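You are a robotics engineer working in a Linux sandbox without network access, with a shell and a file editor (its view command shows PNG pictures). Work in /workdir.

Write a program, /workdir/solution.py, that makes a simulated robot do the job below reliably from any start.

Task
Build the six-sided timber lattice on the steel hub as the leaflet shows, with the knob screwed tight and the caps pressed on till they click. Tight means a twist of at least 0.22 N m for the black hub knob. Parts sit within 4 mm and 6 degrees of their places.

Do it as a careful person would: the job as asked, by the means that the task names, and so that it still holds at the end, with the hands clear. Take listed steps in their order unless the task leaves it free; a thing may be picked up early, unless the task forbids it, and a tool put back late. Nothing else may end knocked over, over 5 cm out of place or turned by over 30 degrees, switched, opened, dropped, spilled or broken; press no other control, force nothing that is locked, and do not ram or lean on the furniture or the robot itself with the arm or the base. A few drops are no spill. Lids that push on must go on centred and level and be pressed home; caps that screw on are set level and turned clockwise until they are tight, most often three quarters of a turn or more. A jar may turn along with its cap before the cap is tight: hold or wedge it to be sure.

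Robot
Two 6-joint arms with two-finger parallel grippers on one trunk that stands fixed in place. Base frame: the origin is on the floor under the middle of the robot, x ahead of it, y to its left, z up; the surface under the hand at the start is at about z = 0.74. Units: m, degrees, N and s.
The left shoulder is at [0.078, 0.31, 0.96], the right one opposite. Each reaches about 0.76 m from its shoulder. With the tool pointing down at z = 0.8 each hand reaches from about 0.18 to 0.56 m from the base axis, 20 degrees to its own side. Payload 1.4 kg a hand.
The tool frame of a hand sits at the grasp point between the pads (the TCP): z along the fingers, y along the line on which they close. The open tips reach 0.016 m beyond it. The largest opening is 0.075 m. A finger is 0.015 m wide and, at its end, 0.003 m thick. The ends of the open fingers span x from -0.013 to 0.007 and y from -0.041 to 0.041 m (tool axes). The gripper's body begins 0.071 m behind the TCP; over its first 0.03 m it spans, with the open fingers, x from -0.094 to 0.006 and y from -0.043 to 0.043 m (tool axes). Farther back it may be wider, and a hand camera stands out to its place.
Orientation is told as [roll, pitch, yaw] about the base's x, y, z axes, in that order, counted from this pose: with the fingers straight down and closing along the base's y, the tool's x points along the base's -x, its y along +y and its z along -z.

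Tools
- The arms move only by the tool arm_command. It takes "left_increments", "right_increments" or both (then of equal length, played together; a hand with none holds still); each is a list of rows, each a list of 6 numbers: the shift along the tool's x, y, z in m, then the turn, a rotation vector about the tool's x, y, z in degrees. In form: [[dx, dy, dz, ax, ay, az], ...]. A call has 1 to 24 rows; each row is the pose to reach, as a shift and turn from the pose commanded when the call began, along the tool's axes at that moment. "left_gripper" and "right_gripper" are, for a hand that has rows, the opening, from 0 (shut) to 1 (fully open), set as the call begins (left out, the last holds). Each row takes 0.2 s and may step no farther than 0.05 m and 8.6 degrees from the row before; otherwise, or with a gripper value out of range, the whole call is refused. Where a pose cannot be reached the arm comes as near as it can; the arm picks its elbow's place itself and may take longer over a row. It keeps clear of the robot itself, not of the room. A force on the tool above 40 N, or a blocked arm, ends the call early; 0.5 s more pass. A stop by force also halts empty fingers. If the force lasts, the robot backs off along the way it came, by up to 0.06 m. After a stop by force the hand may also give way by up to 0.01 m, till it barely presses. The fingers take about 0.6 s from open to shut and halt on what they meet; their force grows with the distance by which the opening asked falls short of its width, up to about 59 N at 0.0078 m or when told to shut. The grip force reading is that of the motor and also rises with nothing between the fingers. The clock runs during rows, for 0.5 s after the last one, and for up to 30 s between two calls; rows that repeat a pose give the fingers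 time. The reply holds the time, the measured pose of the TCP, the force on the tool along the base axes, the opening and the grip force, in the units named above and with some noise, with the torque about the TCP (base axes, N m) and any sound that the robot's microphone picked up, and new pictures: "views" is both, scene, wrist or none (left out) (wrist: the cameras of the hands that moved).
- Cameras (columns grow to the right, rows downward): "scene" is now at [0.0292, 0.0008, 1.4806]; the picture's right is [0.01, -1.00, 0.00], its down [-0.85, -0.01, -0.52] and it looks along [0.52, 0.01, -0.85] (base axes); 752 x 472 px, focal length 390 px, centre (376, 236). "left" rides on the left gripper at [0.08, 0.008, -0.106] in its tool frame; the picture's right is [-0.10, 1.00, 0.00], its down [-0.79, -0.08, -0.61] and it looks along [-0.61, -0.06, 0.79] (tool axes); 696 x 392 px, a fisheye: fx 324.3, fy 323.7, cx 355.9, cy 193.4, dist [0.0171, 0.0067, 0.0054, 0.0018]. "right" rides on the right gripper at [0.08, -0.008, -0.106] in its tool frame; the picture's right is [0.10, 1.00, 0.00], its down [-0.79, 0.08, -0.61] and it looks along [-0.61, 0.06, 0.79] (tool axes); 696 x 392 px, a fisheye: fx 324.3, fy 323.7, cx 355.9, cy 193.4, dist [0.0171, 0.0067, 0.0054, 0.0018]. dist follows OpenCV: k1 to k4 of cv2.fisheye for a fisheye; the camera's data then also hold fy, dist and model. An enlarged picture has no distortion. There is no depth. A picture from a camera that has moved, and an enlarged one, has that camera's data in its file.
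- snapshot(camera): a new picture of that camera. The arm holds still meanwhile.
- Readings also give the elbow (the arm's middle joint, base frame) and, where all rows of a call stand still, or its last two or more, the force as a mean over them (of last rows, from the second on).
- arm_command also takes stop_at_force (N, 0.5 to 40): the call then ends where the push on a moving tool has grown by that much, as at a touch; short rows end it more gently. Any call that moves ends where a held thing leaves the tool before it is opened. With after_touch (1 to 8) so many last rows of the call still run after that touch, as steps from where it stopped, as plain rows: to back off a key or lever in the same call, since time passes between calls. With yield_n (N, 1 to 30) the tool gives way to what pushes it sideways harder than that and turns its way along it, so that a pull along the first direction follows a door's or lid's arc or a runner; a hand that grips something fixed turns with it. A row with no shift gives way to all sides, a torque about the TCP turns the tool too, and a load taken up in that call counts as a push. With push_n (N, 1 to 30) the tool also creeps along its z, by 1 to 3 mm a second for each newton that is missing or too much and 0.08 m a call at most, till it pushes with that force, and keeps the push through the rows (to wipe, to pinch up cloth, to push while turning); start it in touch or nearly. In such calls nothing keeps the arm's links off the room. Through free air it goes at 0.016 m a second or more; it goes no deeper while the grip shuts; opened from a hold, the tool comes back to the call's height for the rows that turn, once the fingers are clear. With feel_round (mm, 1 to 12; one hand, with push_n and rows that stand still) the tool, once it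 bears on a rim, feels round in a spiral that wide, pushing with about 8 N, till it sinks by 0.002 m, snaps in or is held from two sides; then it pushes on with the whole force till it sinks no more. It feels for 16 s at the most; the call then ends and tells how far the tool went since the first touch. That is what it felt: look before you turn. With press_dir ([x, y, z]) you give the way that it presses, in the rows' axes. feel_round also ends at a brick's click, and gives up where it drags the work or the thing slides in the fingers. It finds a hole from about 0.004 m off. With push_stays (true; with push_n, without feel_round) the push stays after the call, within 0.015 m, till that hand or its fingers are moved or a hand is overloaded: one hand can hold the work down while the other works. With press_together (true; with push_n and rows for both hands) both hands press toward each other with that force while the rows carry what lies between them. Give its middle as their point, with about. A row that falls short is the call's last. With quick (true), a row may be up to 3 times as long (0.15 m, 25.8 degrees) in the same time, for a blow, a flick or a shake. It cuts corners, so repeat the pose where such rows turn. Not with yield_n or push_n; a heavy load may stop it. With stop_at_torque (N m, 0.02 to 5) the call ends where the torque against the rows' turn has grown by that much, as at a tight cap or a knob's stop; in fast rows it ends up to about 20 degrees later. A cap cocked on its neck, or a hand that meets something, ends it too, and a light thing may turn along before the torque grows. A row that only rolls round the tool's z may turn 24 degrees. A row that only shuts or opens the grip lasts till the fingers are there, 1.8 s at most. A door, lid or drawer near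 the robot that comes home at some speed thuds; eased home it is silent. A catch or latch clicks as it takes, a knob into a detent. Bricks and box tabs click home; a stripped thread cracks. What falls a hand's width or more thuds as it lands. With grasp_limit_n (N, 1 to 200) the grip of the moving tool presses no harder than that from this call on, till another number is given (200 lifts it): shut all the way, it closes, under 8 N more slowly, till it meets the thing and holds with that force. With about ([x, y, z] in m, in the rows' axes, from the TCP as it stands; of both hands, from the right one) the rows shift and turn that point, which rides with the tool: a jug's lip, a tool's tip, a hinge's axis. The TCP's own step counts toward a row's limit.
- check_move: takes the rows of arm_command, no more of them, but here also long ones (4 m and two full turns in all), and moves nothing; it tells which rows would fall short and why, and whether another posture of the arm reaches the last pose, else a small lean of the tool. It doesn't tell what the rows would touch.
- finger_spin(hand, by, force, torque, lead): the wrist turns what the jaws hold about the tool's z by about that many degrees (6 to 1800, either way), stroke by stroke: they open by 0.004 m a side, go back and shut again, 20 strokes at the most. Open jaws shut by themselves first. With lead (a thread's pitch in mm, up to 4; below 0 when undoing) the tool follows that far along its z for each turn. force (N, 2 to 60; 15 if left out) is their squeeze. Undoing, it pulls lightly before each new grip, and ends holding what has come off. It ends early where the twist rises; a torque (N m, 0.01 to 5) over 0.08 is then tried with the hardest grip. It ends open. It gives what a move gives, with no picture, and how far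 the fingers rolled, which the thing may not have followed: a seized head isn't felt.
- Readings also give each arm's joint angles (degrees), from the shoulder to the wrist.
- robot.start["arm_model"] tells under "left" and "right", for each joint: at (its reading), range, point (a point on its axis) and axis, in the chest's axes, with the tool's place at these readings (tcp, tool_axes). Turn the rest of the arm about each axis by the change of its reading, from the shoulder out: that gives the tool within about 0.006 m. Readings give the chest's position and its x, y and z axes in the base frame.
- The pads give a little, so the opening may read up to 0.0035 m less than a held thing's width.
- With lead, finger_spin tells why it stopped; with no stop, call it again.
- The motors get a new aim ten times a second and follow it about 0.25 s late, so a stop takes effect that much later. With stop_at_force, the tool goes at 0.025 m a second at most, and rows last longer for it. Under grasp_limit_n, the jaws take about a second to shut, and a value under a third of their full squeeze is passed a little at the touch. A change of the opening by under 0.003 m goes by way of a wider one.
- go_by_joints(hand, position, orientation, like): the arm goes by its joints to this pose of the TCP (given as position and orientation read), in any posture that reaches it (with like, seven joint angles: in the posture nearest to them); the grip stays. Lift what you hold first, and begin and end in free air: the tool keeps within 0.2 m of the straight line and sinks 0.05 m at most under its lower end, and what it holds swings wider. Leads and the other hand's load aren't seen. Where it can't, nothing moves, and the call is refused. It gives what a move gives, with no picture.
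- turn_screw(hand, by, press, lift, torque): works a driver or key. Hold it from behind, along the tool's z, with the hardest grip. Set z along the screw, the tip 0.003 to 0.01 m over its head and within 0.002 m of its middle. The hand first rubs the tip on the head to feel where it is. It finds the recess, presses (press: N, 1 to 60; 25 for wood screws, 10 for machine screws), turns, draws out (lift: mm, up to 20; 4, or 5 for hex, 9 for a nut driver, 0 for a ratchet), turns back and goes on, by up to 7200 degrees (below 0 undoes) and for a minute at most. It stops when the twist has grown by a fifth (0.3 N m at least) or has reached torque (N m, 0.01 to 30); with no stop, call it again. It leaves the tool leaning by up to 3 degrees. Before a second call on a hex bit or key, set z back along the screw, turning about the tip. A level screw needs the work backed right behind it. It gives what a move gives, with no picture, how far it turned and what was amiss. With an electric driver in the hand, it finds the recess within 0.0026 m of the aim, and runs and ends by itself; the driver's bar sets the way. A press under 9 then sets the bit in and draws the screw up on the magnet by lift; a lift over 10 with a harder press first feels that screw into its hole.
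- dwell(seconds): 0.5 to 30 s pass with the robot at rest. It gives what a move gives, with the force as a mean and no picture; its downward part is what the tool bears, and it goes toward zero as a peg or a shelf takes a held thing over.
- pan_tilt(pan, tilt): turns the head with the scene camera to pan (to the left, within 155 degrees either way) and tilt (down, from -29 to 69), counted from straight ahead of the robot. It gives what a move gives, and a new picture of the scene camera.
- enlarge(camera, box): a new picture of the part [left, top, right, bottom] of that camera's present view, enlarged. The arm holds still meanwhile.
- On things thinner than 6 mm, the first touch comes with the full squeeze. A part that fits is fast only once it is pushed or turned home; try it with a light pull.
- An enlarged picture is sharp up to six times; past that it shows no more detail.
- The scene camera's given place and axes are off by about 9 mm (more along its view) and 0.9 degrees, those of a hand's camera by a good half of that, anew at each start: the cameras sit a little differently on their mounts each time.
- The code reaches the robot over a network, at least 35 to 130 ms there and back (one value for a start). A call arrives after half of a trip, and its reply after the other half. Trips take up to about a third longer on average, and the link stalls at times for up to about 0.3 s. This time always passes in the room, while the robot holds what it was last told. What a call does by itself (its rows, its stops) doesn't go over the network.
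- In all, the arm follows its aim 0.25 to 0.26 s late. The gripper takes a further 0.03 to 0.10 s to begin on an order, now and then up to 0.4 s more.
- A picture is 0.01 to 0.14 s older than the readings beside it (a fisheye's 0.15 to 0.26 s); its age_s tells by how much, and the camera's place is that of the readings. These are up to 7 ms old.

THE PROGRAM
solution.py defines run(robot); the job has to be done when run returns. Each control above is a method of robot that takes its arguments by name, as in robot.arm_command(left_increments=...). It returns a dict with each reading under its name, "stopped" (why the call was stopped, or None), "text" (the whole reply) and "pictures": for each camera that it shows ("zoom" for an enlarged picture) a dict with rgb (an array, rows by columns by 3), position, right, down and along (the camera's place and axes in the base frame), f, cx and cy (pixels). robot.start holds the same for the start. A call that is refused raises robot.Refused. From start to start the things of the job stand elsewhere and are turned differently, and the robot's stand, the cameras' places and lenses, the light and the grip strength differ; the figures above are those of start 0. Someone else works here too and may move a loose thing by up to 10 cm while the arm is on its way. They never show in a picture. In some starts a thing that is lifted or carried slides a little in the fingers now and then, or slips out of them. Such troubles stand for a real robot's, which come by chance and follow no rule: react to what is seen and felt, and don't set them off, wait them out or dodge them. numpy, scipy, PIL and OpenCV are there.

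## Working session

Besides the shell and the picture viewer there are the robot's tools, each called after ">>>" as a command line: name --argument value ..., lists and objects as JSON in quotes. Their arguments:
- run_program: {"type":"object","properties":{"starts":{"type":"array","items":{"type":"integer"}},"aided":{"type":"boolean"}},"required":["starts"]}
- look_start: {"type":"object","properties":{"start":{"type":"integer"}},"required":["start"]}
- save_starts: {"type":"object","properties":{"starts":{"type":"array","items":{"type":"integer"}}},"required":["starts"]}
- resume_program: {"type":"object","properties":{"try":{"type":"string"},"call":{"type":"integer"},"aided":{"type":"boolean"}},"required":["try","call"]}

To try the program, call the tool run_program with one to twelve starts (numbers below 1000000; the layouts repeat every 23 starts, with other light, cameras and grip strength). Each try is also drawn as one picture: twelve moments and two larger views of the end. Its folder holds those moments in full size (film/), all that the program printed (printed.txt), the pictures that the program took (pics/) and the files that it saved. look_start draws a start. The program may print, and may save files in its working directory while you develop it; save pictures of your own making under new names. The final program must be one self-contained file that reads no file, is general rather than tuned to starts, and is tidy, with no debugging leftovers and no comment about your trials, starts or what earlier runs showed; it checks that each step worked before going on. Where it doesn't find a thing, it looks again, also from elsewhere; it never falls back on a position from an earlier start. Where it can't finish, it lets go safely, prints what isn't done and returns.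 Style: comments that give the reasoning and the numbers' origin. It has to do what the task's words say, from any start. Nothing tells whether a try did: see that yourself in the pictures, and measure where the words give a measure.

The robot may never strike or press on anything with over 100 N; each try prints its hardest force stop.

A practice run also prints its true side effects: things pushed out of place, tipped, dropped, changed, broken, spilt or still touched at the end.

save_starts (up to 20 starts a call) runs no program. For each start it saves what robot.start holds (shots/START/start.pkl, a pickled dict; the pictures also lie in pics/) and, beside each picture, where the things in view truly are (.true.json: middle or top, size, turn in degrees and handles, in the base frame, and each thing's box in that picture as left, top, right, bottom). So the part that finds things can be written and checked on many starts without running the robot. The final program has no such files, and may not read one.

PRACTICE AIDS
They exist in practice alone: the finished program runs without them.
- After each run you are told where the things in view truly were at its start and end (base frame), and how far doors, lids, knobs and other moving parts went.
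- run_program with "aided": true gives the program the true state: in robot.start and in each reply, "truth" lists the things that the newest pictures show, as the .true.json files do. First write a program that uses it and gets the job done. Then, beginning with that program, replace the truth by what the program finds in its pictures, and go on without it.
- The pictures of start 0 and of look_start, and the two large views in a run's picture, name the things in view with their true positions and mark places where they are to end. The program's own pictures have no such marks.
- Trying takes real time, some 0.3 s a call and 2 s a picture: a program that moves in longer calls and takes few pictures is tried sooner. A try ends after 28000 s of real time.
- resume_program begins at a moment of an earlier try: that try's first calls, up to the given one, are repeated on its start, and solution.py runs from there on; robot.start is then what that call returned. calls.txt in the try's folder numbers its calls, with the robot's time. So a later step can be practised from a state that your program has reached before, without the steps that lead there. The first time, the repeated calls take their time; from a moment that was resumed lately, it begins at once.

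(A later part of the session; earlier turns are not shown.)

```bash
cd /workdir; cat src/a50* src/a60* src/a70* src/a90*
```

```text
# ----------------------------------------------------------------------------
# The arms' kinematics
# ----------------------------------------------------------------------------

class Linkage:
    """One arm as robot.start["arm_model"] describes it, in the base frame."""

    def __init__(self, start, hand):
        model = start["arm_model"][hand]
        chest = pose(np.array(start["chest axes"]).T, start["chest position"])
        self.used = [i for i, (low, high) in enumerate(model["range"]) if high > low]
        self.zero = np.radians(model["at"])[self.used]
        self.low, self.high = np.radians(model["range"])[self.used].T
        self.points = apply(chest, model["point"])[self.used]
        self.axes = unit(np.array(model["axis"])[self.used] @ chest[:3, :3].T)
        u, _, vt = np.linalg.svd(np.array(model["tool_axes"]).T)
        self.tool = chest @ pose(u @ vt, model["tcp"])
        # Stretched straight up, the arm shows the lengths that the closed solution needs.
        self.upright = np.array([0, 0, 0, 0, 90 * DEG, 0])
        tool, jacobian, points = self.forward(self.upright)
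        self.signs = np.sign((jacobian[3:].T * [UP, Y, Y, Y, X, UP]).sum(1))
        self.base = np.r_[points[0, :2], points[1, 2]]
        self.shoulder = points[1, 0] - points[0, 0]
        self.upper, self.fore = np.diff(points[1:4, [2, 0]], axis=0) @ (1, 1j)
        wrist = np.r_[points[5, :2], points[4, 2]]
        self.neck = wrist[2] - points[3, 2]
        self.wrist = apply(inverse(tool), wrist)

    def forward(self, joints):
        """The tool's pose, its Jacobian (shift and turn per joint), and the joints' places."""
        T, points, axes = np.eye(4), [], []
        for point, axis, angle in zip(self.points, self.axes, joints - self.zero):
            points.append(T[:3, :3] @ point + T[:3, 3])
            axes.append(T[:3, :3] @ axis)
            rotation = turn(axis * angle)
            T = T @ pose(rotation, point - rotation @ point)
        T = T @ self.tool
        points, axes = np.array(points), np.array(axes)
        return T, np.vstack([np.cross(axes, T[:3, 3] - points).T, axes.T]), points

    def solve(self, tools, errors=np.zeros(6)):
        """Joint readings, elbow up, for a stack of poses, and each one's room (in radians) to the
        nearest joint limit or to the stretched elbow; below 0 the pose is out of reach."""
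        x, y, z = (apply(tools, [self.wrist])[:, 0] - self.base).T
        azimuth = np.arctan2(y, x)
        axes = (spin(-azimuth) @ tools)[:, :3, :3]
        pitch = np.arctan2(axes[:, 0, 2], axes[:, 2, 2]) % (2 * np.pi)
        # In the arm's plane, places are complex numbers: up is real, outward imaginary.
        reach = z + 1j * (np.hypot(x, y) - self.shoulder) - self.neck * np.exp(1j * pitch)
        upper, fore = abs(self.upper), abs(self.fore)
        cosine = (abs(reach) ** 2 - upper ** 2 - fore ** 2) / (2 * upper * fore)
        bend = np.arccos(np.clip(cosine, -1, 1))
        shoulder = wrap(np.angle(reach / (upper + fore * np.exp(1j * bend)) / self.upper))
        elbow = bend - np.angle(self.fore / self.upper)
        joints = self.upright - errors + self.signs * np.c_[
            azimuth, shoulder, elbow, pitch - shoulder - elbow,
            -np.arcsin(np.clip(axes[:, 1, 2], -1, 1)), np.arctan2(axes[:, 1, 0], axes[:, 1, 1])]
        room = np.minimum(joints - self.low, self.high - joints).min(1)
        # The arm is called stretched at a bend of 8 degrees, 1 mm short of its full length.
        bend = np.where(cosine > 1, 1 - cosine, bend) - max(self.signs[2] * errors[2], 0)
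        return joints, np.minimum(room, bend - 8 * DEG)

    def angles(self, tool):
        return self.solve(tool[None])[0][0]

    def weight(self, joints, load):
        """The torques that the arm's own weight (a guess from its looks) and a load in kg put on the joints."""
        tool, jacobian, points = self.forward(joints)
        masses = np.array([1.3, 1.0, 0.4, 0.4, 0.7, load])
        places = np.array([(points[1] + points[2]) / 2, (points[2] + points[3]) / 2, points[3], points[5],
                           apply(tool, (-0.04, 0, -0.1)), tool[:3, 3]])
        levers = np.cross(places[None] - points[:, None], -9.81 * UP) * jacobian[3:].T[:, None]
        return (levers.sum(2) * (np.arange(6)[:, None] <= (1, 2, 3, 4, 5, 5))) @ masses


class Hand:
    """Where a hand truly is. The readings come from the motors; the truth differs by joint offsets,
    gear ratios, bending under weight, the place of the arm's foot, and a small rest that is the
    same for postures that are near each other. The filter learns all that from the pictures."""

    REST = spread(0.7, 0.1)
    TYPICAL = np.array([0, 30, 85, 50, 90, 0]) * DEG

    def __init__(self, belief, start, name):
        self.belief, self.name = belief, name
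        self.side = 1 if name == "left" else -1
        self.linkage = Linkage(start, name)
        self.offsets = belief.add(np.array([1, 1.2, 1.2, 3, 3, 3]) * DEG)
        self.ratios = belief.add(np.full(6, 0.008))
        self.bending = belief.add(np.array([0, 0.2, 0.25, 0.7, 0.7, 0]) * DEG)   # for each N m
        self.foot = belief.add(spread(12, 0.7))
        self.rest = belief.add(self.REST)
        self.load, self.joints = 0.0, None
        self.fingers = [Frame(belief, np.eye(4), self) for _ in FINGERS]
        for finger, kind in zip(self.fingers, FINGERS):
            finger.kind = kind
        self.read(start)
        self.camera = Frame(belief, inverse(self.reading) @ Picture(start["pictures"][name]).pose, self, spread(4, 0.4))
        self.bench = None   # the bench's colour in this hand's camera

    def read(self, reply):
        joints = np.radians(reply[self.name + "_joint angles"])[self.linkage.used]
        if self.joints is not None:
            self.belief.fade(self.rest, self.REST, np.exp(-norm(joints - self.joints) / 0.6))
        self.joints = joints
        rotation = Rotation.from_euler("xyz", reply[self.name + "_orientation"], degrees=True).as_matrix()
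        self.reading = pose(rotation @ FINGERS_DOWN, reply[self.name + "_position"])
        self.opening = reply[self.name + "_opening"]
        self.force = np.array(reply.get(self.name + "_mean force", reply[self.name + "_wrist_force"]))
        self.torque = np.array(reply[self.name + "_torque"])
        for finger, way in zip(self.fingers, (-0.5, 0.5)):
            finger.anchor = shift(y=way * self.opening)
        self.located = None

    def model(self, joints, reading, x):
        """The true pose that goes with a reading, and its twist for a change of the state."""
        linkage = self.linkage
        sweep, torques = joints - self.TYPICAL, linkage.weight(joints, self.load)
        T, jacobian, _ = linkage.forward(joints + x[self.offsets] + x[self.ratios] * sweep + x[self.bending] * torques)
        jacobian[:3] += np.cross(T[:3, 3], jacobian[3:].T).T
        foot = shift(*linkage.base)
        T = foot @ stepped(x[self.foot]) @ inverse(foot) @ T @ inverse(linkage.forward(joints)[0]) @ reading
        J = np.zeros((6, len(x)))
        J[:, self.offsets], J[:, self.ratios], J[:, self.bending] = jacobian, jacobian * sweep, jacobian * torques
        J[:, self.foot], J[:, self.rest] = twist(foot), twist(T)
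        return T @ stepped(x[self.rest]), J

    def locate(self, x):
        if self.located is None or not np.array_equal(x, self.located[0]):
            self.located = x.copy(), self.model(self.joints, self.reading, x)
        return self.located[1]

    @property
    def pose(self):
        return self.locate(self.belief.x)[0]

    def reach(self, tools):
        """Linkage.solve for true poses, with the errors of a typical posture."""
        x, linkage = self.belief.x, self.linkage
        foot = shift(*linkage.base)
        errors = x[self.offsets] + x[self.bending] * linkage.weight(self.TYPICAL, self.load)
        return linkage.solve(foot @ inverse(stepped(x[self.foot])) @ inverse(foot) @ tools, errors)

    def reading_for(self, tool):
        """The reading at which the tool truly has this pose."""
        reading = tool
        for _ in range(3):
            joints = self.linkage.angles(reading)
            reading = reading @ inverse(self.model(joints, reading, self.belief.x)[0]) @ tool
        return reading


# ----------------------------------------------------------------------------
# The bench and the leaflet that stands on it
# ----------------------------------------------------------------------------

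class Bench:
    """The bench's corners and the leaflet's foot. They are kept as pixels of the head's camera,
    so that they follow what is learnt about that camera later on."""

    CELL = 4 * MM

    def __init__(self, picture, camera):
        self.picture, self.camera = picture, camera
        xs, ys = np.arange(0.05, 1.2, self.CELL), np.arange(-1, 1, self.CELL)
        cells = np.transpose(grid(xs, ys, [TABLE]))
        pixels = self.pixels(cells)
        blue, pale, dark = (picture.sample(picture.tones[name], pixels.reshape(len(xs), -1, 2)) > 0.5
                            for name in ("bench", "lath", "spoke"))
        # A row of parts may cut the blue in two, so their colours join it up.
        joined = ndimage.binary_closing(blue | pale | dark, np.ones((3, 3)))
        blue &= self.largest(joined & picture.inside(pixels).reshape(blue.shape), 7)
        corners = cv2.boxPoints(cv2.minAreaRect(cells[blue.ravel(), :2].astype(np.float32)))
        self.corner_pixels = self.pixels(np.c_[corners, np.full(4, TABLE)])
        # The leaflet is the only thing on the bench that is more than 12 cm across. It leans
        # back, so its nearest edge in the picture is its foot.
        sheet = self.largest(~blue & (self.inside(cells[:, :2]) > 0).reshape(blue.shape), 31)
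        self.foot_pixels = None
        if sheet.any():
            columns = np.flatnonzero(sheet.any(0))
            x, y = xs[sheet.argmax(0)[columns]], ys[columns]
            near = x < np.median(x) + 0.03
            for tolerance in (15 * MM, 8 * MM, 8 * MM):
                line = np.polyfit(y[near], x[near], 1)
                near = abs(np.polyval(line, y) - x) < tolerance
            ends = y[near][[0, -1]]
            self.foot_pixels = self.pixels(np.c_[np.polyval(line, ends), ends, np.full(2, TABLE)])

    @staticmethod
    def largest(mask, width):
        """The largest patch of the mask that is at least so many cells wide."""
        labels, _ = ndimage.label(cv2.morphologyEx(mask.astype(np.uint8), cv2.MORPH_OPEN, np.ones((width, width)),
                                                   borderValue=0))
        return labels == 1 + np.argmax(np.bincount(labels.ravel(), minlength=2)[1:])

    def eye(self):
        return self.picture.pose @ stepped(self.camera.belief.x[self.camera.index])

    def pixels(self, points):
        return self.picture.project(apply(inverse(self.eye()), points))

    def corners(self):
        return self.picture.ground(self.eye(), self.corner_pixels)[:, :2]

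    def inside(self, points):
        """How far these points (x, y) are inside the bench's edges."""
        corners = self.corners()
        middles = (corners + np.roll(corners, 1, 0)) / 2
        inward = unit(corners.mean(0) - middles)
        return (points @ inward.T - (middles * inward).sum(1)).min(-1)

    def behind_leaflet(self, points):
        """How far these points (x, y) are behind the leaflet's foot, and how far between its ends."""
        if self.foot_pixels is None:
            return np.full((2,) + points.shape[:-1], -1.0)
        ends = self.picture.ground(self.eye(), self.foot_pixels)[:, :2]
        along, offsets = unit(ends[1] - ends[0]), points - ends.mean(0)
        return offsets @ (along[1], -along[0]), norm(ends[1] - ends[0]) / 2 - abs(offsets @ along)

    def in_view(self, points):
        """Whether a part may be seen at these points: the leaflet's drawings of parts don't count."""
        depth, between_ends = self.behind_leaflet(points)
        eye = self.eye()[:2, 3]
        at_foot = points + (eye - points) * (np.maximum(depth, 0) / (depth - self.behind_leaflet(eye)[0]))[:, None]
        # Rising toward the camera, the sheet covers a wedge that widens a little faster than the rays do.
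        covered = (depth > 0) & (np.maximum(between_ends, self.behind_leaflet(at_foot)[1]) > 0)
        return (self.inside(points) > 0) & ~covered

class Room:
    """What a hand can bump into."""

    FAR = 30 * MM   # larger gaps aren't told apart

    def __init__(self, bench, things):
        self.bench = bench
        self.things = {thing: (thing.kind.shape, thing.pose) for thing in things}

    def furniture_gaps(self, points):
        x, y, z = points.T
        depth, between_ends = self.bench.behind_leaflet(points[:, :2])
        # The leaflet is 0.27 m high and leans back by 30 degrees or more; 8 mm are for its fit.
        leaflet = np.max([-between_ends, (z - TABLE) * np.sin(28 * DEG) - depth * np.cos(28 * DEG), z - TABLE - 0.27], 0)
        # The robot's own plate, as check_move shows it, and whatever stands beside the bench.
        plate = np.max([x - 0.165, abs(y) - 0.43, z - 0.92], 0)
        sides = self.bench.corners()[:, 1]
        beside = np.maximum(np.minimum(y - sides.min(), sides.max() - y) + 0.1, z - 0.92)
        return np.min([leaflet - 8 * MM, plate, beside], 0)

    def part_gaps(self, points, ignore=()):
        gaps = np.full(len(points), self.FAR)
        low = np.flatnonzero(points[:, 2] < TABLE + 0.11)
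        for thing, (shape, place) in self.things.items():
            if thing not in ignore:
                near = low[norm(points[low] - apply(place, shape.middle)) < shape.radius + self.FAR]
                gaps[near] = np.minimum(gaps[near], shape.gap(apply(inverse(place), points[near])))
        return gaps

    def hand_gaps(self, arm, tools, openings, ignore=()):
        """The least gap round the hand, for each of these poses."""
        points = apply(tools, HAND_POINTS[:, :3])
        points += (np.asarray(openings).reshape(-1, 1) * HAND_POINTS[:, 3])[..., None] * tools[:, None, :3, 1]
        listed = points.reshape(-1, 3)
        gaps = np.minimum(self.furniture_gaps(listed), self.part_gaps(listed, ignore)).reshape(len(tools), -1)
        # The fingertips are meant to come near the bench.
        gaps = np.minimum(gaps, points[..., 2] - TABLE + 10 * MM * (HAND_POINTS[:, 2] > -5 * MM))
        # A degree of error in the hand's turn shows more, the farther back a point lies.
        gaps -= 0.02 * norm(HAND_POINTS[:, :3] - FINGER_TIP * UP)
        # The forearm, 0.1 m thick, runs from the wrist toward the shoulder.
        wrist = apply(tools, [arm.linkage.wrist])
        forearm = wrist + np.array([0, 0.08, 0.16, 0.24])[:, None] * unit(arm.linkage.base - wrist) * (1, 1, 0)
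        depth, between_ends = self.bench.behind_leaflet(forearm[..., :2])
        leaflet = np.maximum(-between_ends, (forearm[..., 2] - TABLE) / 2 - depth * np.cos(30 * DEG))
        return np.minimum(gaps.min(1), leaflet.min(1) - 0.05)

    def load_gaps(self, kind, places, ignore=()):
        """The least gap round a part, apart from the bench under it, for each of these poses."""
        points = apply(places, kind.shape.points).reshape(-1, 3)
        return np.minimum(self.furniture_gaps(points), self.part_gaps(points, ignore)).reshape(len(places), -1).min(1)

# ----------------------------------------------------------------------------
# Moving an arm
# ----------------------------------------------------------------------------

class Setback(Exception):
    """A step didn't work; the program has to look round and plan anew."""


def line(a, b, step):
    """The poses after a on the straight way to b, at most step (m) apart, or a like turn."""
    way = step_of(inverse(a) @ b)
    count = int(np.ceil(max(norm(way[:3]), 0.25 * norm(way[3:]), 1e-9) / step))
    return [between(a, b, (k + 1) / count) for k in range(count)]


class Arm(Hand):
    """A soft joint only moves once its command is ahead of it by what its friction takes. So
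    each joint's command leads by that much while it moves, and by the bend that a load causes."""

    SLACK = np.array([0.22, 0.38, 0.3, 0.33, 0.4, 0.35]) * DEG
    STIFFNESS = np.array([80, 80, 80, 10, 10, 10])   # N m for each radian

    def __init__(self, call, belief, start, name):
        super().__init__(belief, start, name)
        self.call = call
        self.command = self.reading   # rows count from the pose last commanded, which isn't told
        self.held = None

    def aim(self, reading, lead=0.0, push=0.0):
        """The command that holds the tool at a reading, pushing down with that force."""
        joints = self.linkage.angles(reading)
        tool, jacobian, _ = self.linkage.forward(joints)
        lead = lead + jacobian[2] * (9.81 * self.load - push) / self.STIFFNESS
        return self.linkage.forward(joints + lead)[0] @ inverse(tool) @ reading

    def play(self, commands, opening=None, **options):
        """Send these commanded poses, in as many rows and calls as the robot's limits ask for."""
        poses = [self.command]
        for command in commands:
            way = step_of(inverse(poses[-1]) @ command)
            count = int(max(norm(way[:3]) / 0.047, norm(way[3:]) / (8 * DEG))) + 1
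            poses += [between(poses[-1], command, (k + 1) / count) for k in range(count)]
        if opening is not None:
            options[self.name + "_gripper"] = float(np.clip(opening / FULL_OPENING, 0, 1))
        views = options.pop("views", "none")
        for first in range(1, len(poses), 24):
            chunk = poses[first:first + 24]
            rows = [(step_of(inverse(self.command) @ T) / spread(1000, 1)).tolist() for T in chunk]
            reply = self.call("arm_command", **{self.name + "_increments": rows}, **options,
                              views=views if first + 24 >= len(poses) else "none")
            self.command = chunk[-1]
            if reply["stopped"]:
                self.command = self.aim(self.reading)
                raise Setback(f"the {self.name} arm was stopped: {reply['stopped']}")
        return reply

    def leading(self, readings, push=0.0):
        """The commands that take the tool through these readings."""
        at, sides, commands = self.linkage.angles(self.reading), np.zeros(6), []
        for reading, joints in zip(readings, self.linkage.solve(np.array(readings))[0]):
            moving = abs(joints - at) > 0.04 * DEG
            sides, at = np.where(moving, np.sign(joints - at), sides), np.where(moving, joints, at)
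            commands.append(self.aim(reading, sides * self.SLACK, push))
        return commands

    def follow(self, readings, wait=2, free=True, **options):
        """Go through these readings, wait there for so many rows, and ease off."""
        commands = self.leading(readings)
        reply = self.play(commands + commands[-1:] * wait + [self.aim(readings[-1])], **options)
        if free:   # then what the tool is off by is partly an error of the command as counted here
            self.command = between(self.command, self.aim(self.reading), 0.4)
        return reply

    def go(self, *tools, step=12 * MM, **options):
        """Go straight through these true poses, all of them near."""
        readings = [self.reading]
        for tool in tools:
            readings += readings[-1:] + line(readings[-1], self.reading_for(tool), step)
        return self.follow(readings[2:], **options)

    def press(self, tool, force, stir=0.0, **options):
        """Bear down toward this pose with that force, stirring in a circle of that radius."""
        reading = self.reading_for(tool)
        commands = [self.aim(reading, push=force * part) for part in np.linspace(0, 1, 3 + int(force / 5))[1:]]
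        for angle in np.arange(16) * 45 * DEG if stir else ():
            commands.append(shift(*apply(spin(angle), min(1, 0.4 + angle / 8) * stir * X)) @ self.aim(reading, push=force))
        return self.play(commands + [self.aim(reading, push=force)] * 2, **options)

    def relax(self, **options):
        """Stay where the tool is, without pushing."""
        return self.play(line(self.command, self.aim(self.reading), 0.02) + [self.aim(self.reading)], **options)

    def off(self, tool):
        """How far the tool is from a pose, with turns counted at 7 cm from it."""
        way = step_of(inverse(tool) @ self.pose)
        return np.hypot(norm(way[:3]), 0.07 * norm(way[3:]))

    def settle(self, tool, tolerance, tries=3):
        for _ in range(tries):
            if self.off(tool) > tolerance:
                self.go(tool, wait=1)
        return self.off(tool)

    def grip(self, opening, **options):
        return self.play([self.command] * 3, opening, **options)

    def raised(self, tool, height, inward=0.0):
        """The tool raised by that much, and drawn in as far as asked or as its reach demands."""
        toward = (self.linkage.base - tool[:3, 3]) * (1, 1, 0)
        steps = np.clip(norm(toward) - 0.3, 0, inward) + np.arange(40) * 5 * MM
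        tools = shift(*np.outer(steps, unit(toward)).T) @ shift(z=height) @ tool
        return tools[np.argmax(self.reach(tools)[1] > 3 * DEG)]

    def swing(self, stations):
        """Readings on the way by the joints through these readings, slowing down at each."""
        joints, readings = self.linkage.solve(np.array(stations))[0], []
        for a, b, first, last in zip(stations, stations[1:], joints, joints[1:]):
            length = max(norm(b[:3, 3] - a[:3, 3]) / 0.028, abs(last - first).max() / (4.5 * DEG))
            if length > 0.02:
                count = int(length) + 2
                parts = 0.5 - 0.5 * np.cos(np.pi * np.arange(1, count) / count)
                readings += [self.linkage.forward(first + part * (last - first))[0] for part in parts] + [b]
        return readings or stations[-1:]

    def travel(self, tool, room, opening=None, **options):
        """Go to a pose in free air by the lowest way that keeps 2 cm from everything."""
        start, best = self.pose, (np.inf, None, 0)
        width = max(self.opening, opening or 0)
        for lift, inward in sorted(itertools.product((-1, 0, 0.03, 0.06, 0.1, 0.16), (0, 0.1, 0.2)), key=sum):
            top = max(start[2, 3], tool[2, 3]) + lift
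            corners = [self.raised(end, max(top - end[2, 3], 0), inward) for end in (start, tool)]
            readings = self.swing([self.reading, *map(self.reading_for, corners + [tool])])
            tools = np.array([start] + [self.model(self.linkage.angles(T), T, self.belief.x)[0] for T in readings])
            gaps = room.hand_gaps(self, tools, width, [self.held])
            if self.held:
                places = tools @ self.held.local
                gaps = np.min([gaps, room.load_gaps(self.held.kind, places, [self.held]),
                               apply(places, self.held.kind.shape.points)[..., 2].min(1) - TABLE], 0)
            # Near the ends, no more room can be asked for than they have themselves.
            wanted = np.min([gaps[end] + 0.25 * norm(tools[:, :3, 3] - tools[end, :3, 3]) for end in (0, -1)], 0)
            lack = (np.minimum(wanted, 20 * MM) - gaps).max()
            if lack < best[0]:
                best = lack, readings, gaps.min() - min(gaps[0], 0)
            if lack < 2 * MM:
                break
        if best[2] < -1 * MM:
            raise Setback(f"the {self.name} hand has no clear way")
        return self.follow(best[1], opening=opening, **options)
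```

```bash
cd /workdir; cat src/a80* src/b10*
```

```text
# ----------------------------------------------------------------------------
# Grasps, seats, and the choice of the next move
# ----------------------------------------------------------------------------

PLAY = 6 * MM   # between each open finger and the part


def grasp_pose(x, y, yaw, tilt, floor):
    """The tool's pose on a part: closing level, its fingers leaning forward (away from the
    camera) by tilt, the pads' ends at x, y and their lowest corner at the height floor."""
    rotation = spin(yaw)[:3, :3] @ turn(-tilt * Y) @ FINGERS_DOWN
    height = floor + FINGER_TIP * np.cos(tilt) + 6.5 * MM * abs(np.sin(tilt))
    return pose(rotation, np.r_[(x, y) - 11 * MM * rotation[:2, 2], height])


class Grasps:
    """The ways to hold one kind, apart from those that only differ by one of its turns.
    Costs are counted so that 1 is a little worse and 6 as bad as one more move."""

    TILTS = np.array([0, 12, -12, 24, -22, 36, 46, 54, 60, 66]) * DEG

    def __init__(self, kind, grips):
        """A grip is x, y, yaw, floor, width, cost, and the most tilt at which it can seat the part."""
        self.kind, rows = kind, []
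        for (x, y, yaw, floor, width, cost, steepest), tilt in itertools.product(grips, self.TILTS):
            tool = grasp_pose(x, y, yaw, tilt, floor)
            points = apply(tool, HAND_POINTS[:, :3] + np.outer(HAND_POINTS[:, 3] * (width + PLAY), Y))
            if kind.shape.gap(points).min() > 0.5 * MM and points[HAND_POINTS[:, 2] < -20 * MM, 2].min() > 8 * MM:
                rows.append((tool, width, cost + (tilt / (30 * DEG)) ** 2, abs(tilt) <= steepest))
        self.tools, self.widths, self.costs, self.seating = map(np.array, zip(*rows))


def make_grasps():
    # Bars are best held in the middle, where a push on a peg can't swivel them between the pads.
    spoke = [(x * MM, 0, yaw, 8 * MM, 22 * MM, ((x + 15) / 35) ** 2, 40 * DEG if -32 < x < 32 else -1)
             for x in (-62, -45, -30, -15, 0, 15, 30, 62) for yaw in (0, np.pi)]
    # By its pin a spoke can be taken from any side, and with the arm stretched out nearly level.
    spoke += [(SPOKE_PIN, 0, yaw * DEG, floor * MM, 2 * PIN_RADIUS, cost, -1)
              for yaw in range(0, 360, 20) for floor, cost in ((32, 4), (44, 6))]
    lath = [(x * MM, 0, 0, 1.5 * MM, 24 * MM, (x / 35) ** 2, 40 * DEG if abs(x) < 50 else -1) for x in range(-75, 76, 15)]
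    hub = [(0, 0, yaw * DEG, PEG_TOP + 2 * MM, 2 * PIN_RADIUS, 0, -1) for yaw in (0, 15, 30, 45)]
    return {HUB: Grasps(HUB, hub), SPOKE: Grasps(SPOKE, spoke), LATH: Grasps(LATH, lath),
            KNOB: Grasps(KNOB, [(-3 * MM, 0, 0, 8 * MM, 41 * MM, 0, 0)]),
            CAP: Grasps(CAP, [(0, 0, 0, 2.5 * MM, 19 * MM, 0, 40 * DEG)])}


def make_rakes():
    """Where shut fingers can reach over a bar that lies across their way, and pull it nearer."""
    def behind(sides, floor):
        return [(x * MM, side * y * MM, side * yaw * DEG, floor, 0, (y - 20) / 4 + ((yaw - 90) / 40) ** 2, -1)
                for side in sides for x in (-60, -30, 0, 30, 60) for y in (20, 26, 32) for yaw in range(30, 151, 20)]

    return {LATH: Grasps(LATH, behind([1], 2 * MM)), SPOKE: Grasps(SPOKE, behind([1, -1], 15 * MM))}


GRASPS, RAKES = make_grasps(), make_rakes()


class Seat:
    """A part's place on the hub, and the leaflet's step that fills it."""

    def __init__(self, step, kind, number, local, travel):
        self.step, self.kind, self.number, self.local = step, kind, number, local
        self.travel = travel   # how far the part slides down its pins
        self.part = None


def make_seats():
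    seats = [Seat(3, KNOB, 0, shift(z=SPOKE_HEIGHT), STUD_TOP - SPOKE_HEIGHT)]
    for number in range(6):
        ray, layer = spin(number * 60 * DEG), number % 2
        height, top = SPOKE_HEIGHT + layer * LATH_HEIGHT, SPOKE_HEIGHT + 2 * LATH_HEIGHT
        chord = ray @ spin(30 * DEG) @ flat(PIN_CIRCLE * np.cos(30 * DEG), 0, 90 * DEG, height)
        seats += [Seat(2, SPOKE, number, ray @ shift(SPOKE_CIRCLE), PEG_TOP - 8.1 * MM),
                  Seat(4 + layer, LATH, number, chord, PIN_TOP - height),
                  Seat(6, CAP, number, ray @ shift(PIN_CIRCLE, 0, top), PIN_TOP - top)]
    return sorted(seats, key=lambda seat: seat.step)


class Move:
    """One part taken from where it lies to a seat, or to another place on the bench."""

    def __init__(self, cost, arm, part, table, grasp, taken, put, seat=None, place=None):
        self.cost, self.arm, self.part, self.seat, self.place = cost, arm, part, seat, place
        self.width, turns = table.widths[grasp], part.kind.turns
        self.grasp = turns[taken] @ table.tools[grasp]    # the tool's pose on the part
        self.turn = turns[put] @ inverse(turns[taken])    # the part's pose on its seat or place


class Planner:
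    """Chooses the next move from what is known now."""

    EXTRA_MOVE = 6
    CLEARING = LATTICE_RADIUS + 30 * MM   # the lattice, and room for a finger beside it

    def __init__(self, arms, bench, parts, seats, site=None):
        self.arms, self.bench, self.seats, self.site = arms, bench, seats, site
        self.hub = parts[0]
        self.loose = [part for part in parts[1:] if part.known and part.seat is None]
        self.room = Room(bench, [part for part in parts if part.known])
        self.takes = {}

    @staticmethod
    def postures(arm, tools):
        """The cost of the arm's posture; it must also be able to lift the tool by 3 cm."""
        shape, tools = tools.shape[:-2], tools.reshape(-1, 4, 4)
        joints, room = arm.reach(tools)
        costs = 3 * ramp(room, 35 * DEG, 0) ** 2 + (joints[:, 5] / (2 * np.pi / 3)) ** 2
        fit = np.flatnonzero(room > 2 * DEG)
        costs[room <= 2 * DEG] = np.inf
        costs[fit[arm.reach(shift(z=0.03) @ tools[fit])[1] < 0]] = np.inf
        return costs.reshape(shape)

    def rate(self, arm, table, places, grasps, ignore=None):
        """For each place and grasp the least cost, and the turn of the part that has it. With
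        ignore left out, only the arm's reach counts, not what is in the hand's way."""
        tools = places[:, None, None] @ table.kind.turns @ table.tools[grasps, None]
        costs = self.postures(arm, tools)
        fit = np.nonzero(np.isfinite(costs))
        if ignore is not None and len(fit[0]):
            widths = table.widths[grasps][fit[1]]
            gaps = np.minimum(*(self.room.hand_gaps(arm, tools[fit], widths + play, ignore) for play in (0, 2 * PLAY)))
            costs[fit] += np.where(gaps > 0, 4 * ramp(gaps, 10 * MM, 0) ** 2, np.inf)
        return costs.min(2), costs.argmin(2)

    def taking(self, arm, part):
        """The grasps with which this arm can take the part where it lies: indices, costs, turns."""
        if (arm, part) not in self.takes:
            table = GRASPS[part.kind]
            costs, turns = self.rate(arm, table, part.pose[None], np.arange(len(table.tools)), [part])
            grasps = np.flatnonzero(np.isfinite(costs[0]))
            self.takes[arm, part] = grasps, (costs[0] + table.costs)[grasps], turns[0, grasps]
        return self.takes[arm, part]

    def seating(self, arm, seats):
        """For each seat and grasp, the cost and turn at which this arm can fill it."""
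        kind = seats[0].kind
        table, places = GRASPS[kind], self.site @ np.array([seat.local for seat in seats])
        costs, turns = np.full((len(seats), len(table.tools)), np.inf), np.zeros((len(seats), len(table.tools)), int)
        # What lies loose in the lattice's place will be gone by then.
        ignore = [part for part in self.loose if self.in_the_way(part)] + [self.hub] * (not self.hub_in_place())
        costs[:, table.seating], turns[:, table.seating] = self.rate(arm, table, places, np.flatnonzero(table.seating), ignore)
        return costs, turns

    def hub_in_place(self):
        return norm(self.hub.pose[:2, 3] - self.site[:2, 3]) < 1e-6

    def in_the_way(self, part, radius=CLEARING):
        return norm(apply(part.pose, part.kind.shape.points)[:, :2] - self.site[:2, 3]).min() < radius

    def choose_site(self):
        """Where to build: the arms should reach all seats, and few things should have to give way."""
        front = self.bench.corners()[:, 0].min()
        # All pins must be over the bench when their caps are pressed on, and clear of the robot's plate.
        nearest = max(front + PIN_CIRCLE, 0.37)
        sites = flat(*grid(nearest + np.arange(0, 0.07, 0.015), np.arange(-0.12, 0.121, 0.02), np.arange(0, 60, 10) * DEG), TABLE)
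        sites = np.concatenate([[self.hub.pose], sites])
        depth, between_ends = self.bench.behind_leaflet(sites[:, :2, 3])
        costs = self.EXTRA_MOVE * (np.arange(len(sites)) > 0) + 100 * ramp(sites[:, 0, 3], nearest - 0.001, nearest - 0.02)
        costs += 100 * ramp(np.maximum(-depth, -between_ends), 0.21, 0.15) ** 2
        for part in self.loose:
            if part.kind is not SPOKE:
                distances = norm(apply(part.pose, part.kind.shape.points)[:, :2] - sites[:, None, :2, 3]).min(1)
                costs += self.EXTRA_MOVE * ramp(distances, self.CLEARING + 0.01, self.CLEARING - 0.005)
        for seat in self.seats:
            table = GRASPS[seat.kind]
            grasps = np.flatnonzero(table.seating & (table.costs < 2))
            side = np.sign(np.median([part.pose[1, 3] for part in self.loose if part.kind is seat.kind] or [0]))
            costs += np.min([(self.rate(arm, table, sites @ seat.local, grasps)[0] + table.costs[grasps]).min(1)
                             + self.EXTRA_MOVE * (arm.side == -side) for arm in self.arms], 0).clip(0, 50)
        return sites[costs.argmin()]

    def to_seat(self, seats):
        """The best direct move onto one of the seats that are due, of a plan that fills them all."""
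        parts = [part for part in self.loose if part.kind is seats[0].kind]
        moves = {}
        for arm in self.arms:
            seat_costs, seat_turns = self.seating(arm, seats)
            for row, part in enumerate(parts):
                grasps, costs, turns = self.taking(arm, part)
                for column, seat in enumerate(seats if len(grasps) else ()):
                    total = costs + seat_costs[column, grasps]
                    best, known = total.argmin(), moves.get((row, column))
                    if total[best] < (known.cost if known else 2 * self.EXTRA_MOVE):
                        moves[row, column] = Move(total[best], arm, part, GRASPS[part.kind], grasps[best], turns[best],
                                                  seat_turns[column, grasps[best]], seat=seat)
        table = np.tile([self.EXTRA_MOVE * (4.0 if seat.step == seats[0].step else 2.0) for seat in seats], (len(parts), 1))
        for pair, move in moves.items():
            table[pair] = move.cost
        planned = [moves[pair] for pair in zip(*linear_sum_assignment(table)) if pair in moves]
        due = [move for move in planned if move.seat.step == seats[0].step and self.room.load_gaps(
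            move.part.kind, (self.site @ move.seat.local)[None], set(self.room.things) - set(self.loose) | {move.part}) > 5 * MM]
        return min(due, key=lambda move: move.cost - 10 * self.in_the_way(move.part), default=None)

    def to_place(self, part, places, bonus=0.0):
        """The best move of a part to one of these places on the bench, each with its own extra cost."""
        moves = []
        for arm in self.arms:
            grasps, costs, turns = self.taking(arm, part)
            keep = np.argsort(costs)[:24]
            if not len(keep) or not len(places):
                continue
            grasps, costs, turns = grasps[keep], costs[keep], turns[keep]
            extra = bonus + np.zeros(len(places))
            hopeful = np.argsort(extra + (costs + self.rate(arm, GRASPS[part.kind], places, grasps)[0]).min(1))[:12]
            put_costs, put_turns = self.rate(arm, GRASPS[part.kind], places[hopeful], grasps, [part])
            total = extra[hopeful, None] + costs + put_costs
            row, column = np.unravel_index(total.argmin(), total.shape)
            if np.isfinite(total[row, column]):
                moves.append(Move(total[row, column], arm, part, GRASPS[part.kind], grasps[column], turns[column],
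                                  put_turns[row, column], place=places[hopeful[row]]))
        return min(moves, key=lambda move: move.cost, default=None)

    def aside(self, part, due=None):
        """A move to a free place outside the lattice's, from where the part can go straight to
        most seats of its kind, and surely to one of those of the step that is due."""
        kind, random = part.kind, np.random.default_rng(len(self.loose))
        places = flat(*random.uniform((0.22, -0.65, 0), (0.65, 0.65, 2 * np.pi), (2500, 3)).T, TABLE)
        points = apply(places, kind.shape.points)[..., :2]
        places = places[(self.bench.inside(points).min(1) > 15 * MM) & self.bench.in_view(places[:, :2, 3])
                        & (norm(points - self.site[:2, 3]).min(1) > self.CLEARING + 8 * MM)]
        gaps = self.room.load_gaps(kind, places, [part])
        places, gaps = places[gaps > 12 * MM][:400], gaps[gaps > 12 * MM][:400]
        seats = [seat for seat in self.seats if seat.kind is kind and seat.part is None]
        onward = np.full((len(places), len(seats)), 3.0 * self.EXTRA_MOVE)
        for arm in self.arms:
            seat_costs = self.seating(arm, seats)[0] + GRASPS[kind].costs
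            grasps = np.flatnonzero(seat_costs.min(0) < self.EXTRA_MOVE)
            if len(grasps) and len(places):
                costs = self.rate(arm, GRASPS[kind], places, grasps)[0][:, None] + seat_costs[:, grasps]
                onward = np.minimum(onward, costs.min(2))
        distances = norm(places[:, :2, 3] - part.pose[:2, 3])
        costs = onward.mean(1) + 4 * ramp(gaps, Room.FAR, 12 * MM) + 3 * distances
        return self.to_place(part, places, costs + 3 * onward[:, [seat.step == due for seat in seats]].min(1) if due else costs)

    def rake(self, part):
        """A pull that brings a bar nearer; the move's place is where the bar should come to."""
        moves = []
        for arm in self.arms if part.kind in RAKES else ():
            table = RAKES[part.kind]
            grasps = np.arange(len(table.tools))
            costs, turns = self.rate(arm, table, part.pose[None], grasps, [])
            for way, length in itertools.product((0, 0.5, -0.5), (0.07, 0.04)):
                place = shift(*apply(spin(way), length * unit((arm.linkage.base - part.pose[:3, 3]) * (1, 1, 0)))) @ part.pose
                total = costs[0] + table.costs + abs(way) - 50 * length
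                total += 8 * ramp(self.room.load_gaps(part.kind, place[None], [part])[0], 10 * MM, -5 * MM)
                # The fingers must be behind the bar, as seen along the pull.
                sides = (part.kind.turns[turns[0]] @ table.tools)[:, 1, 3] * (inverse(part.pose) @ place)[1, 3]
                total[sides >= 0] = np.inf
                if np.isfinite(total.min()):
                    best = total.argmin()
                    moves.append(Move(total[best], arm, part, table, best, turns[0, best], turns[0, best], place=place))
        return min(moves, key=lambda move: move.cost, default=None)

    def next_move(self):
        """The move that is due, or None if the hand can't take any of the parts that are."""
        seats = [seat for seat in self.seats if seat.part is None]
        seats = [seat for seat in seats if seat.kind is seats[0].kind]
        if self.hub_in_place():
            blocking = [part for part in self.loose if self.in_the_way(part) and part.kind is not seats[0].kind]
        else:
            blocking = [part for part in self.loose if self.in_the_way(part) and
                        (part.kind is not SPOKE or self.in_the_way(part, HUB_RADIUS + 15 * MM))]
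        for part in blocking:
            move = self.aside(part) or self.rake(part)
            if move:
                return move
        if not self.hub_in_place():
            return self.to_place(self.hub, self.site[None])
        move = self.to_seat(seats)
        if move:
            return move
        parts = [part for part in self.loose if part.kind is seats[0].kind]
        parts = [part for part in parts if self.in_the_way(part)] or parts
        for moves in ((self.aside(part, seats[0].step) for part in parts), map(self.rake, parts)):
            move = min(filter(None, moves), key=lambda move: move.cost, default=None)
            if move:
                return move
        return None

# ----------------------------------------------------------------------------
# Keeping track of the parts
# ----------------------------------------------------------------------------

class Workshop:
    """The robot and the parts, and the ways to look at them."""

    def __init__(self, robot):
        self.robot, self.belief = robot, Belief()
        self.head = Frame(self.belief, np.eye(4), None, spread(np.array([7, 7, 11]), 0.7))
        self.parts = [Part(self.belief, kind) for kind in KINDS for _ in range(kind.count)]
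        self.hub, self.seats = self.parts[0], make_seats()
        self.arms = [Arm(self.call, self.belief, robot.start, name) for name in ("left", "right")]
        self.bench, self.head_hues, self.heard = None, None, []

    def call(self, name, **arguments):
        reply = getattr(self.robot, name)(**arguments)
        if "left_position" in reply:
            for arm in self.arms:
                arm.read(reply)
        self.heard += [text for text in reply["text"].splitlines() if text.startswith(("sound", "heard"))]
        return reply

    def known(self):
        return [part for part in self.parts if part.known]

    def lattice(self):
        return [self.hub] + [seat.part for seat in self.seats if seat.part]

    def room(self):
        return Room(self.bench, self.known())

    def screens(self):
        return [(shape, frame, np.eye(4)) for arm in self.arms
                for shape, frame in [(PALM, arm)] + [(finger.kind.shape, finger) for finger in arm.fingers]]

    def head_sight(self, data):
        picture = Picture(data)
        self.head.anchor = picture.pose
        self.head_hues = picture.bench_hues(picture.pose, self.head_hues)
        picture.classify(self.head_hues)
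        return Sight(picture, self.head, self.known(), self.screens())

    def hand_sight(self, arm, data):
        picture = Picture(data)
        arm.bench = picture.bench_hues(picture.pose, arm.bench)
        picture.classify(arm.bench)
        return Sight(picture, arm.camera, self.known(), self.screens())

    def zoom(self, wide, point, width=200):
        """The head's view of the neighbourhood of a point, enlarged."""
        size = np.array([wide.width, wide.height])
        half = np.rint(size * width / wide.width / 2)
        middle = np.clip(np.rint(wide.project(apply(inverse(self.head.pose), point))), half, size - half)
        box = [int(edge) for edge in (*(middle - half), *(middle + half))]
        return self.head_sight(self.call("enlarge", camera="scene", box=box)["pictures"]["zoom"])

    def park(self, arm):
        """Beside the shoulder, the arm is out of the head's view and of the other arm's way."""
        tool = flat(0.12, arm.side * 0.58, arm.side * 60 * DEG, 1.0) @ pose(FINGERS_DOWN)
        if arm.off(tool) < 0.08:
            return
        if self.bench:
            arm.travel(tool, self.room(), wait=0)
        else:
            arm.follow(arm.swing([arm.reading, arm.raised(arm.reading, max(1 - arm.reading[2, 3], 0)), tool]), wait=0)

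    def survey(self):
        """Find the bench, and all parts whose places aren't known, with the head's camera."""
        for arm in self.arms:
            self.park(arm)
        wide = self.head_sight(self.call("pan_tilt", pan=0, tilt=58)["pictures"]["scene"])
        self.bench = Bench(wide.picture, self.head)
        close = None
        for kind in KINDS:
            missing = [part for part in self.parts if part.kind is kind and not part.known]
            wide.things = self.known()
            places = wide.spot(kind, self.bench.in_view, len(missing) + 2) if missing else []
            for place, pixel in [(place, self.bench.pixels(place[:3, 3])) for place in places]:
                if not missing:
                    break
                place[:3, 3] = wide.picture.ground(self.head.pose, pixel)
                seen = apply(inverse(self.head.pose) @ place, kind.shape.points)
                if close is None or not close.picture.inside(close.picture.project(seen), 15).all():
                    close = self.zoom(wide.picture, place[:3, 3])
                close.things = self.known()
                if close.identify(missing[0], place):
                    missing.pop(0)

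    def calibrate(self, arm):
        """Learn where the camera sits from the fingers, and the arm's errors from the parts."""
        for y, z, yaw, tilt, opening in ((0.3, 0.93, 10, 0, 75), (0.14, 0.9, -65, 15, 30), (0.3, 0.88, 45, 25, 50)):
            tool = flat(0.38, arm.side * y, arm.side * yaw * DEG, z) @ pose(turn(-tilt * DEG * Y) @ FINGERS_DOWN)
            reply = arm.travel(tool, self.room(), opening * MM, wait=4, views="wrist")
            sight = self.hand_sight(arm, reply["pictures"][arm.name])
            close = self.call("enlarge", camera=arm.name, box=[206, 110, 506, 380])["pictures"]["zoom"]
            Sight(self.hand_sight(arm, close).picture, arm.camera, arm.fingers, [(PALM, arm, np.eye(4))]).fit(arm.fingers)
            sight.fit(sight.visible(self.known()), 3)

    def see(self, arm, reply=None):
        """Bring what the hand's camera shows up to date, and tell which parts it has confirmed."""
        reply = reply or arm.play([arm.command], views="wrist")
        sight, good = self.hand_sight(arm, reply["pictures"][arm.name]), {}
        if arm.held:
            good = sight.track([arm.held], arm.held, (spread(0.2, 0.2), spread(np.array([4, 0.5, 4]), 5), spread(10, 15)), level=False)
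        visible = sight.visible([part for part in self.known() if part is not arm.held])
        nearest = sorted(visible, key=lambda part: norm(part.pose[:3, 3] - arm.pose[:3, 3]))
        lattice = [part for part in nearest if part in self.lattice()][:8]
        loose = [part for part in nearest if part not in self.lattice()][:10 - len(lattice)]
        for part in [self.hub] + loose:
            part.loosen(sliding(0.1, 0.1), level=True)
        good |= sight.fit(lattice + loose)
        clear = [part for part in lattice if visible[part].share > 0.5]
        if sum(part in good for part in clear) < len(clear) / 2:
            good |= sight.track(lattice, self.hub, (sliding(4, 3), sliding(15, 10)), (len(clear) + 1) // 2)
        for part in loose:
            if part not in good and visible[part].share > 0.5:
                good |= sight.track([part], part, (sliding(4, 4), sliding(15, 15)))
        self.sight = sight
        return good

    def viewpoint(self, arm, tool, height, things):
        """A pose about that far above the tool's, from where the hand's camera shows these things best."""
        room, camera, best = self.room(), arm.camera.local, (-np.inf, None)
        picture = Picture(self.robot.start["pictures"][arm.name])
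        level = spin(heading(tool @ spin(90 * DEG)))
        others = [(part.kind.shape, part.pose) for part in self.known() if part is not arm.held]
        for x, y in itertools.product((0, -0.05, 0.05), repeat=2):
            view = arm.raised(shift(*apply(level, (x, y, 0))) @ tool, height)
            if arm.reach(view[None])[1][0] < 0:
                continue
            screens = [(PALM, view)] + [(part.kind.shape, view @ part.local) for part in [*arm.fingers, arm.held] if part]
            shares = [Outline(picture, view @ camera, thing.kind, thing.pose,
                              screens + [other for other in others if other[0] is not thing.kind.shape]).share
                      for thing in things]
            merit = min(np.mean(shares), 0.75) - 3 * np.hypot(x, y)
            merit -= 3 * ramp(room.hand_gaps(arm, view[None], arm.opening, [arm.held])[0], 15 * MM, 0)
            best = max(best, (merit, view), key=lambda pair: pair[0])
        return arm.raised(tool, height) if best[1] is None else best[1]
```

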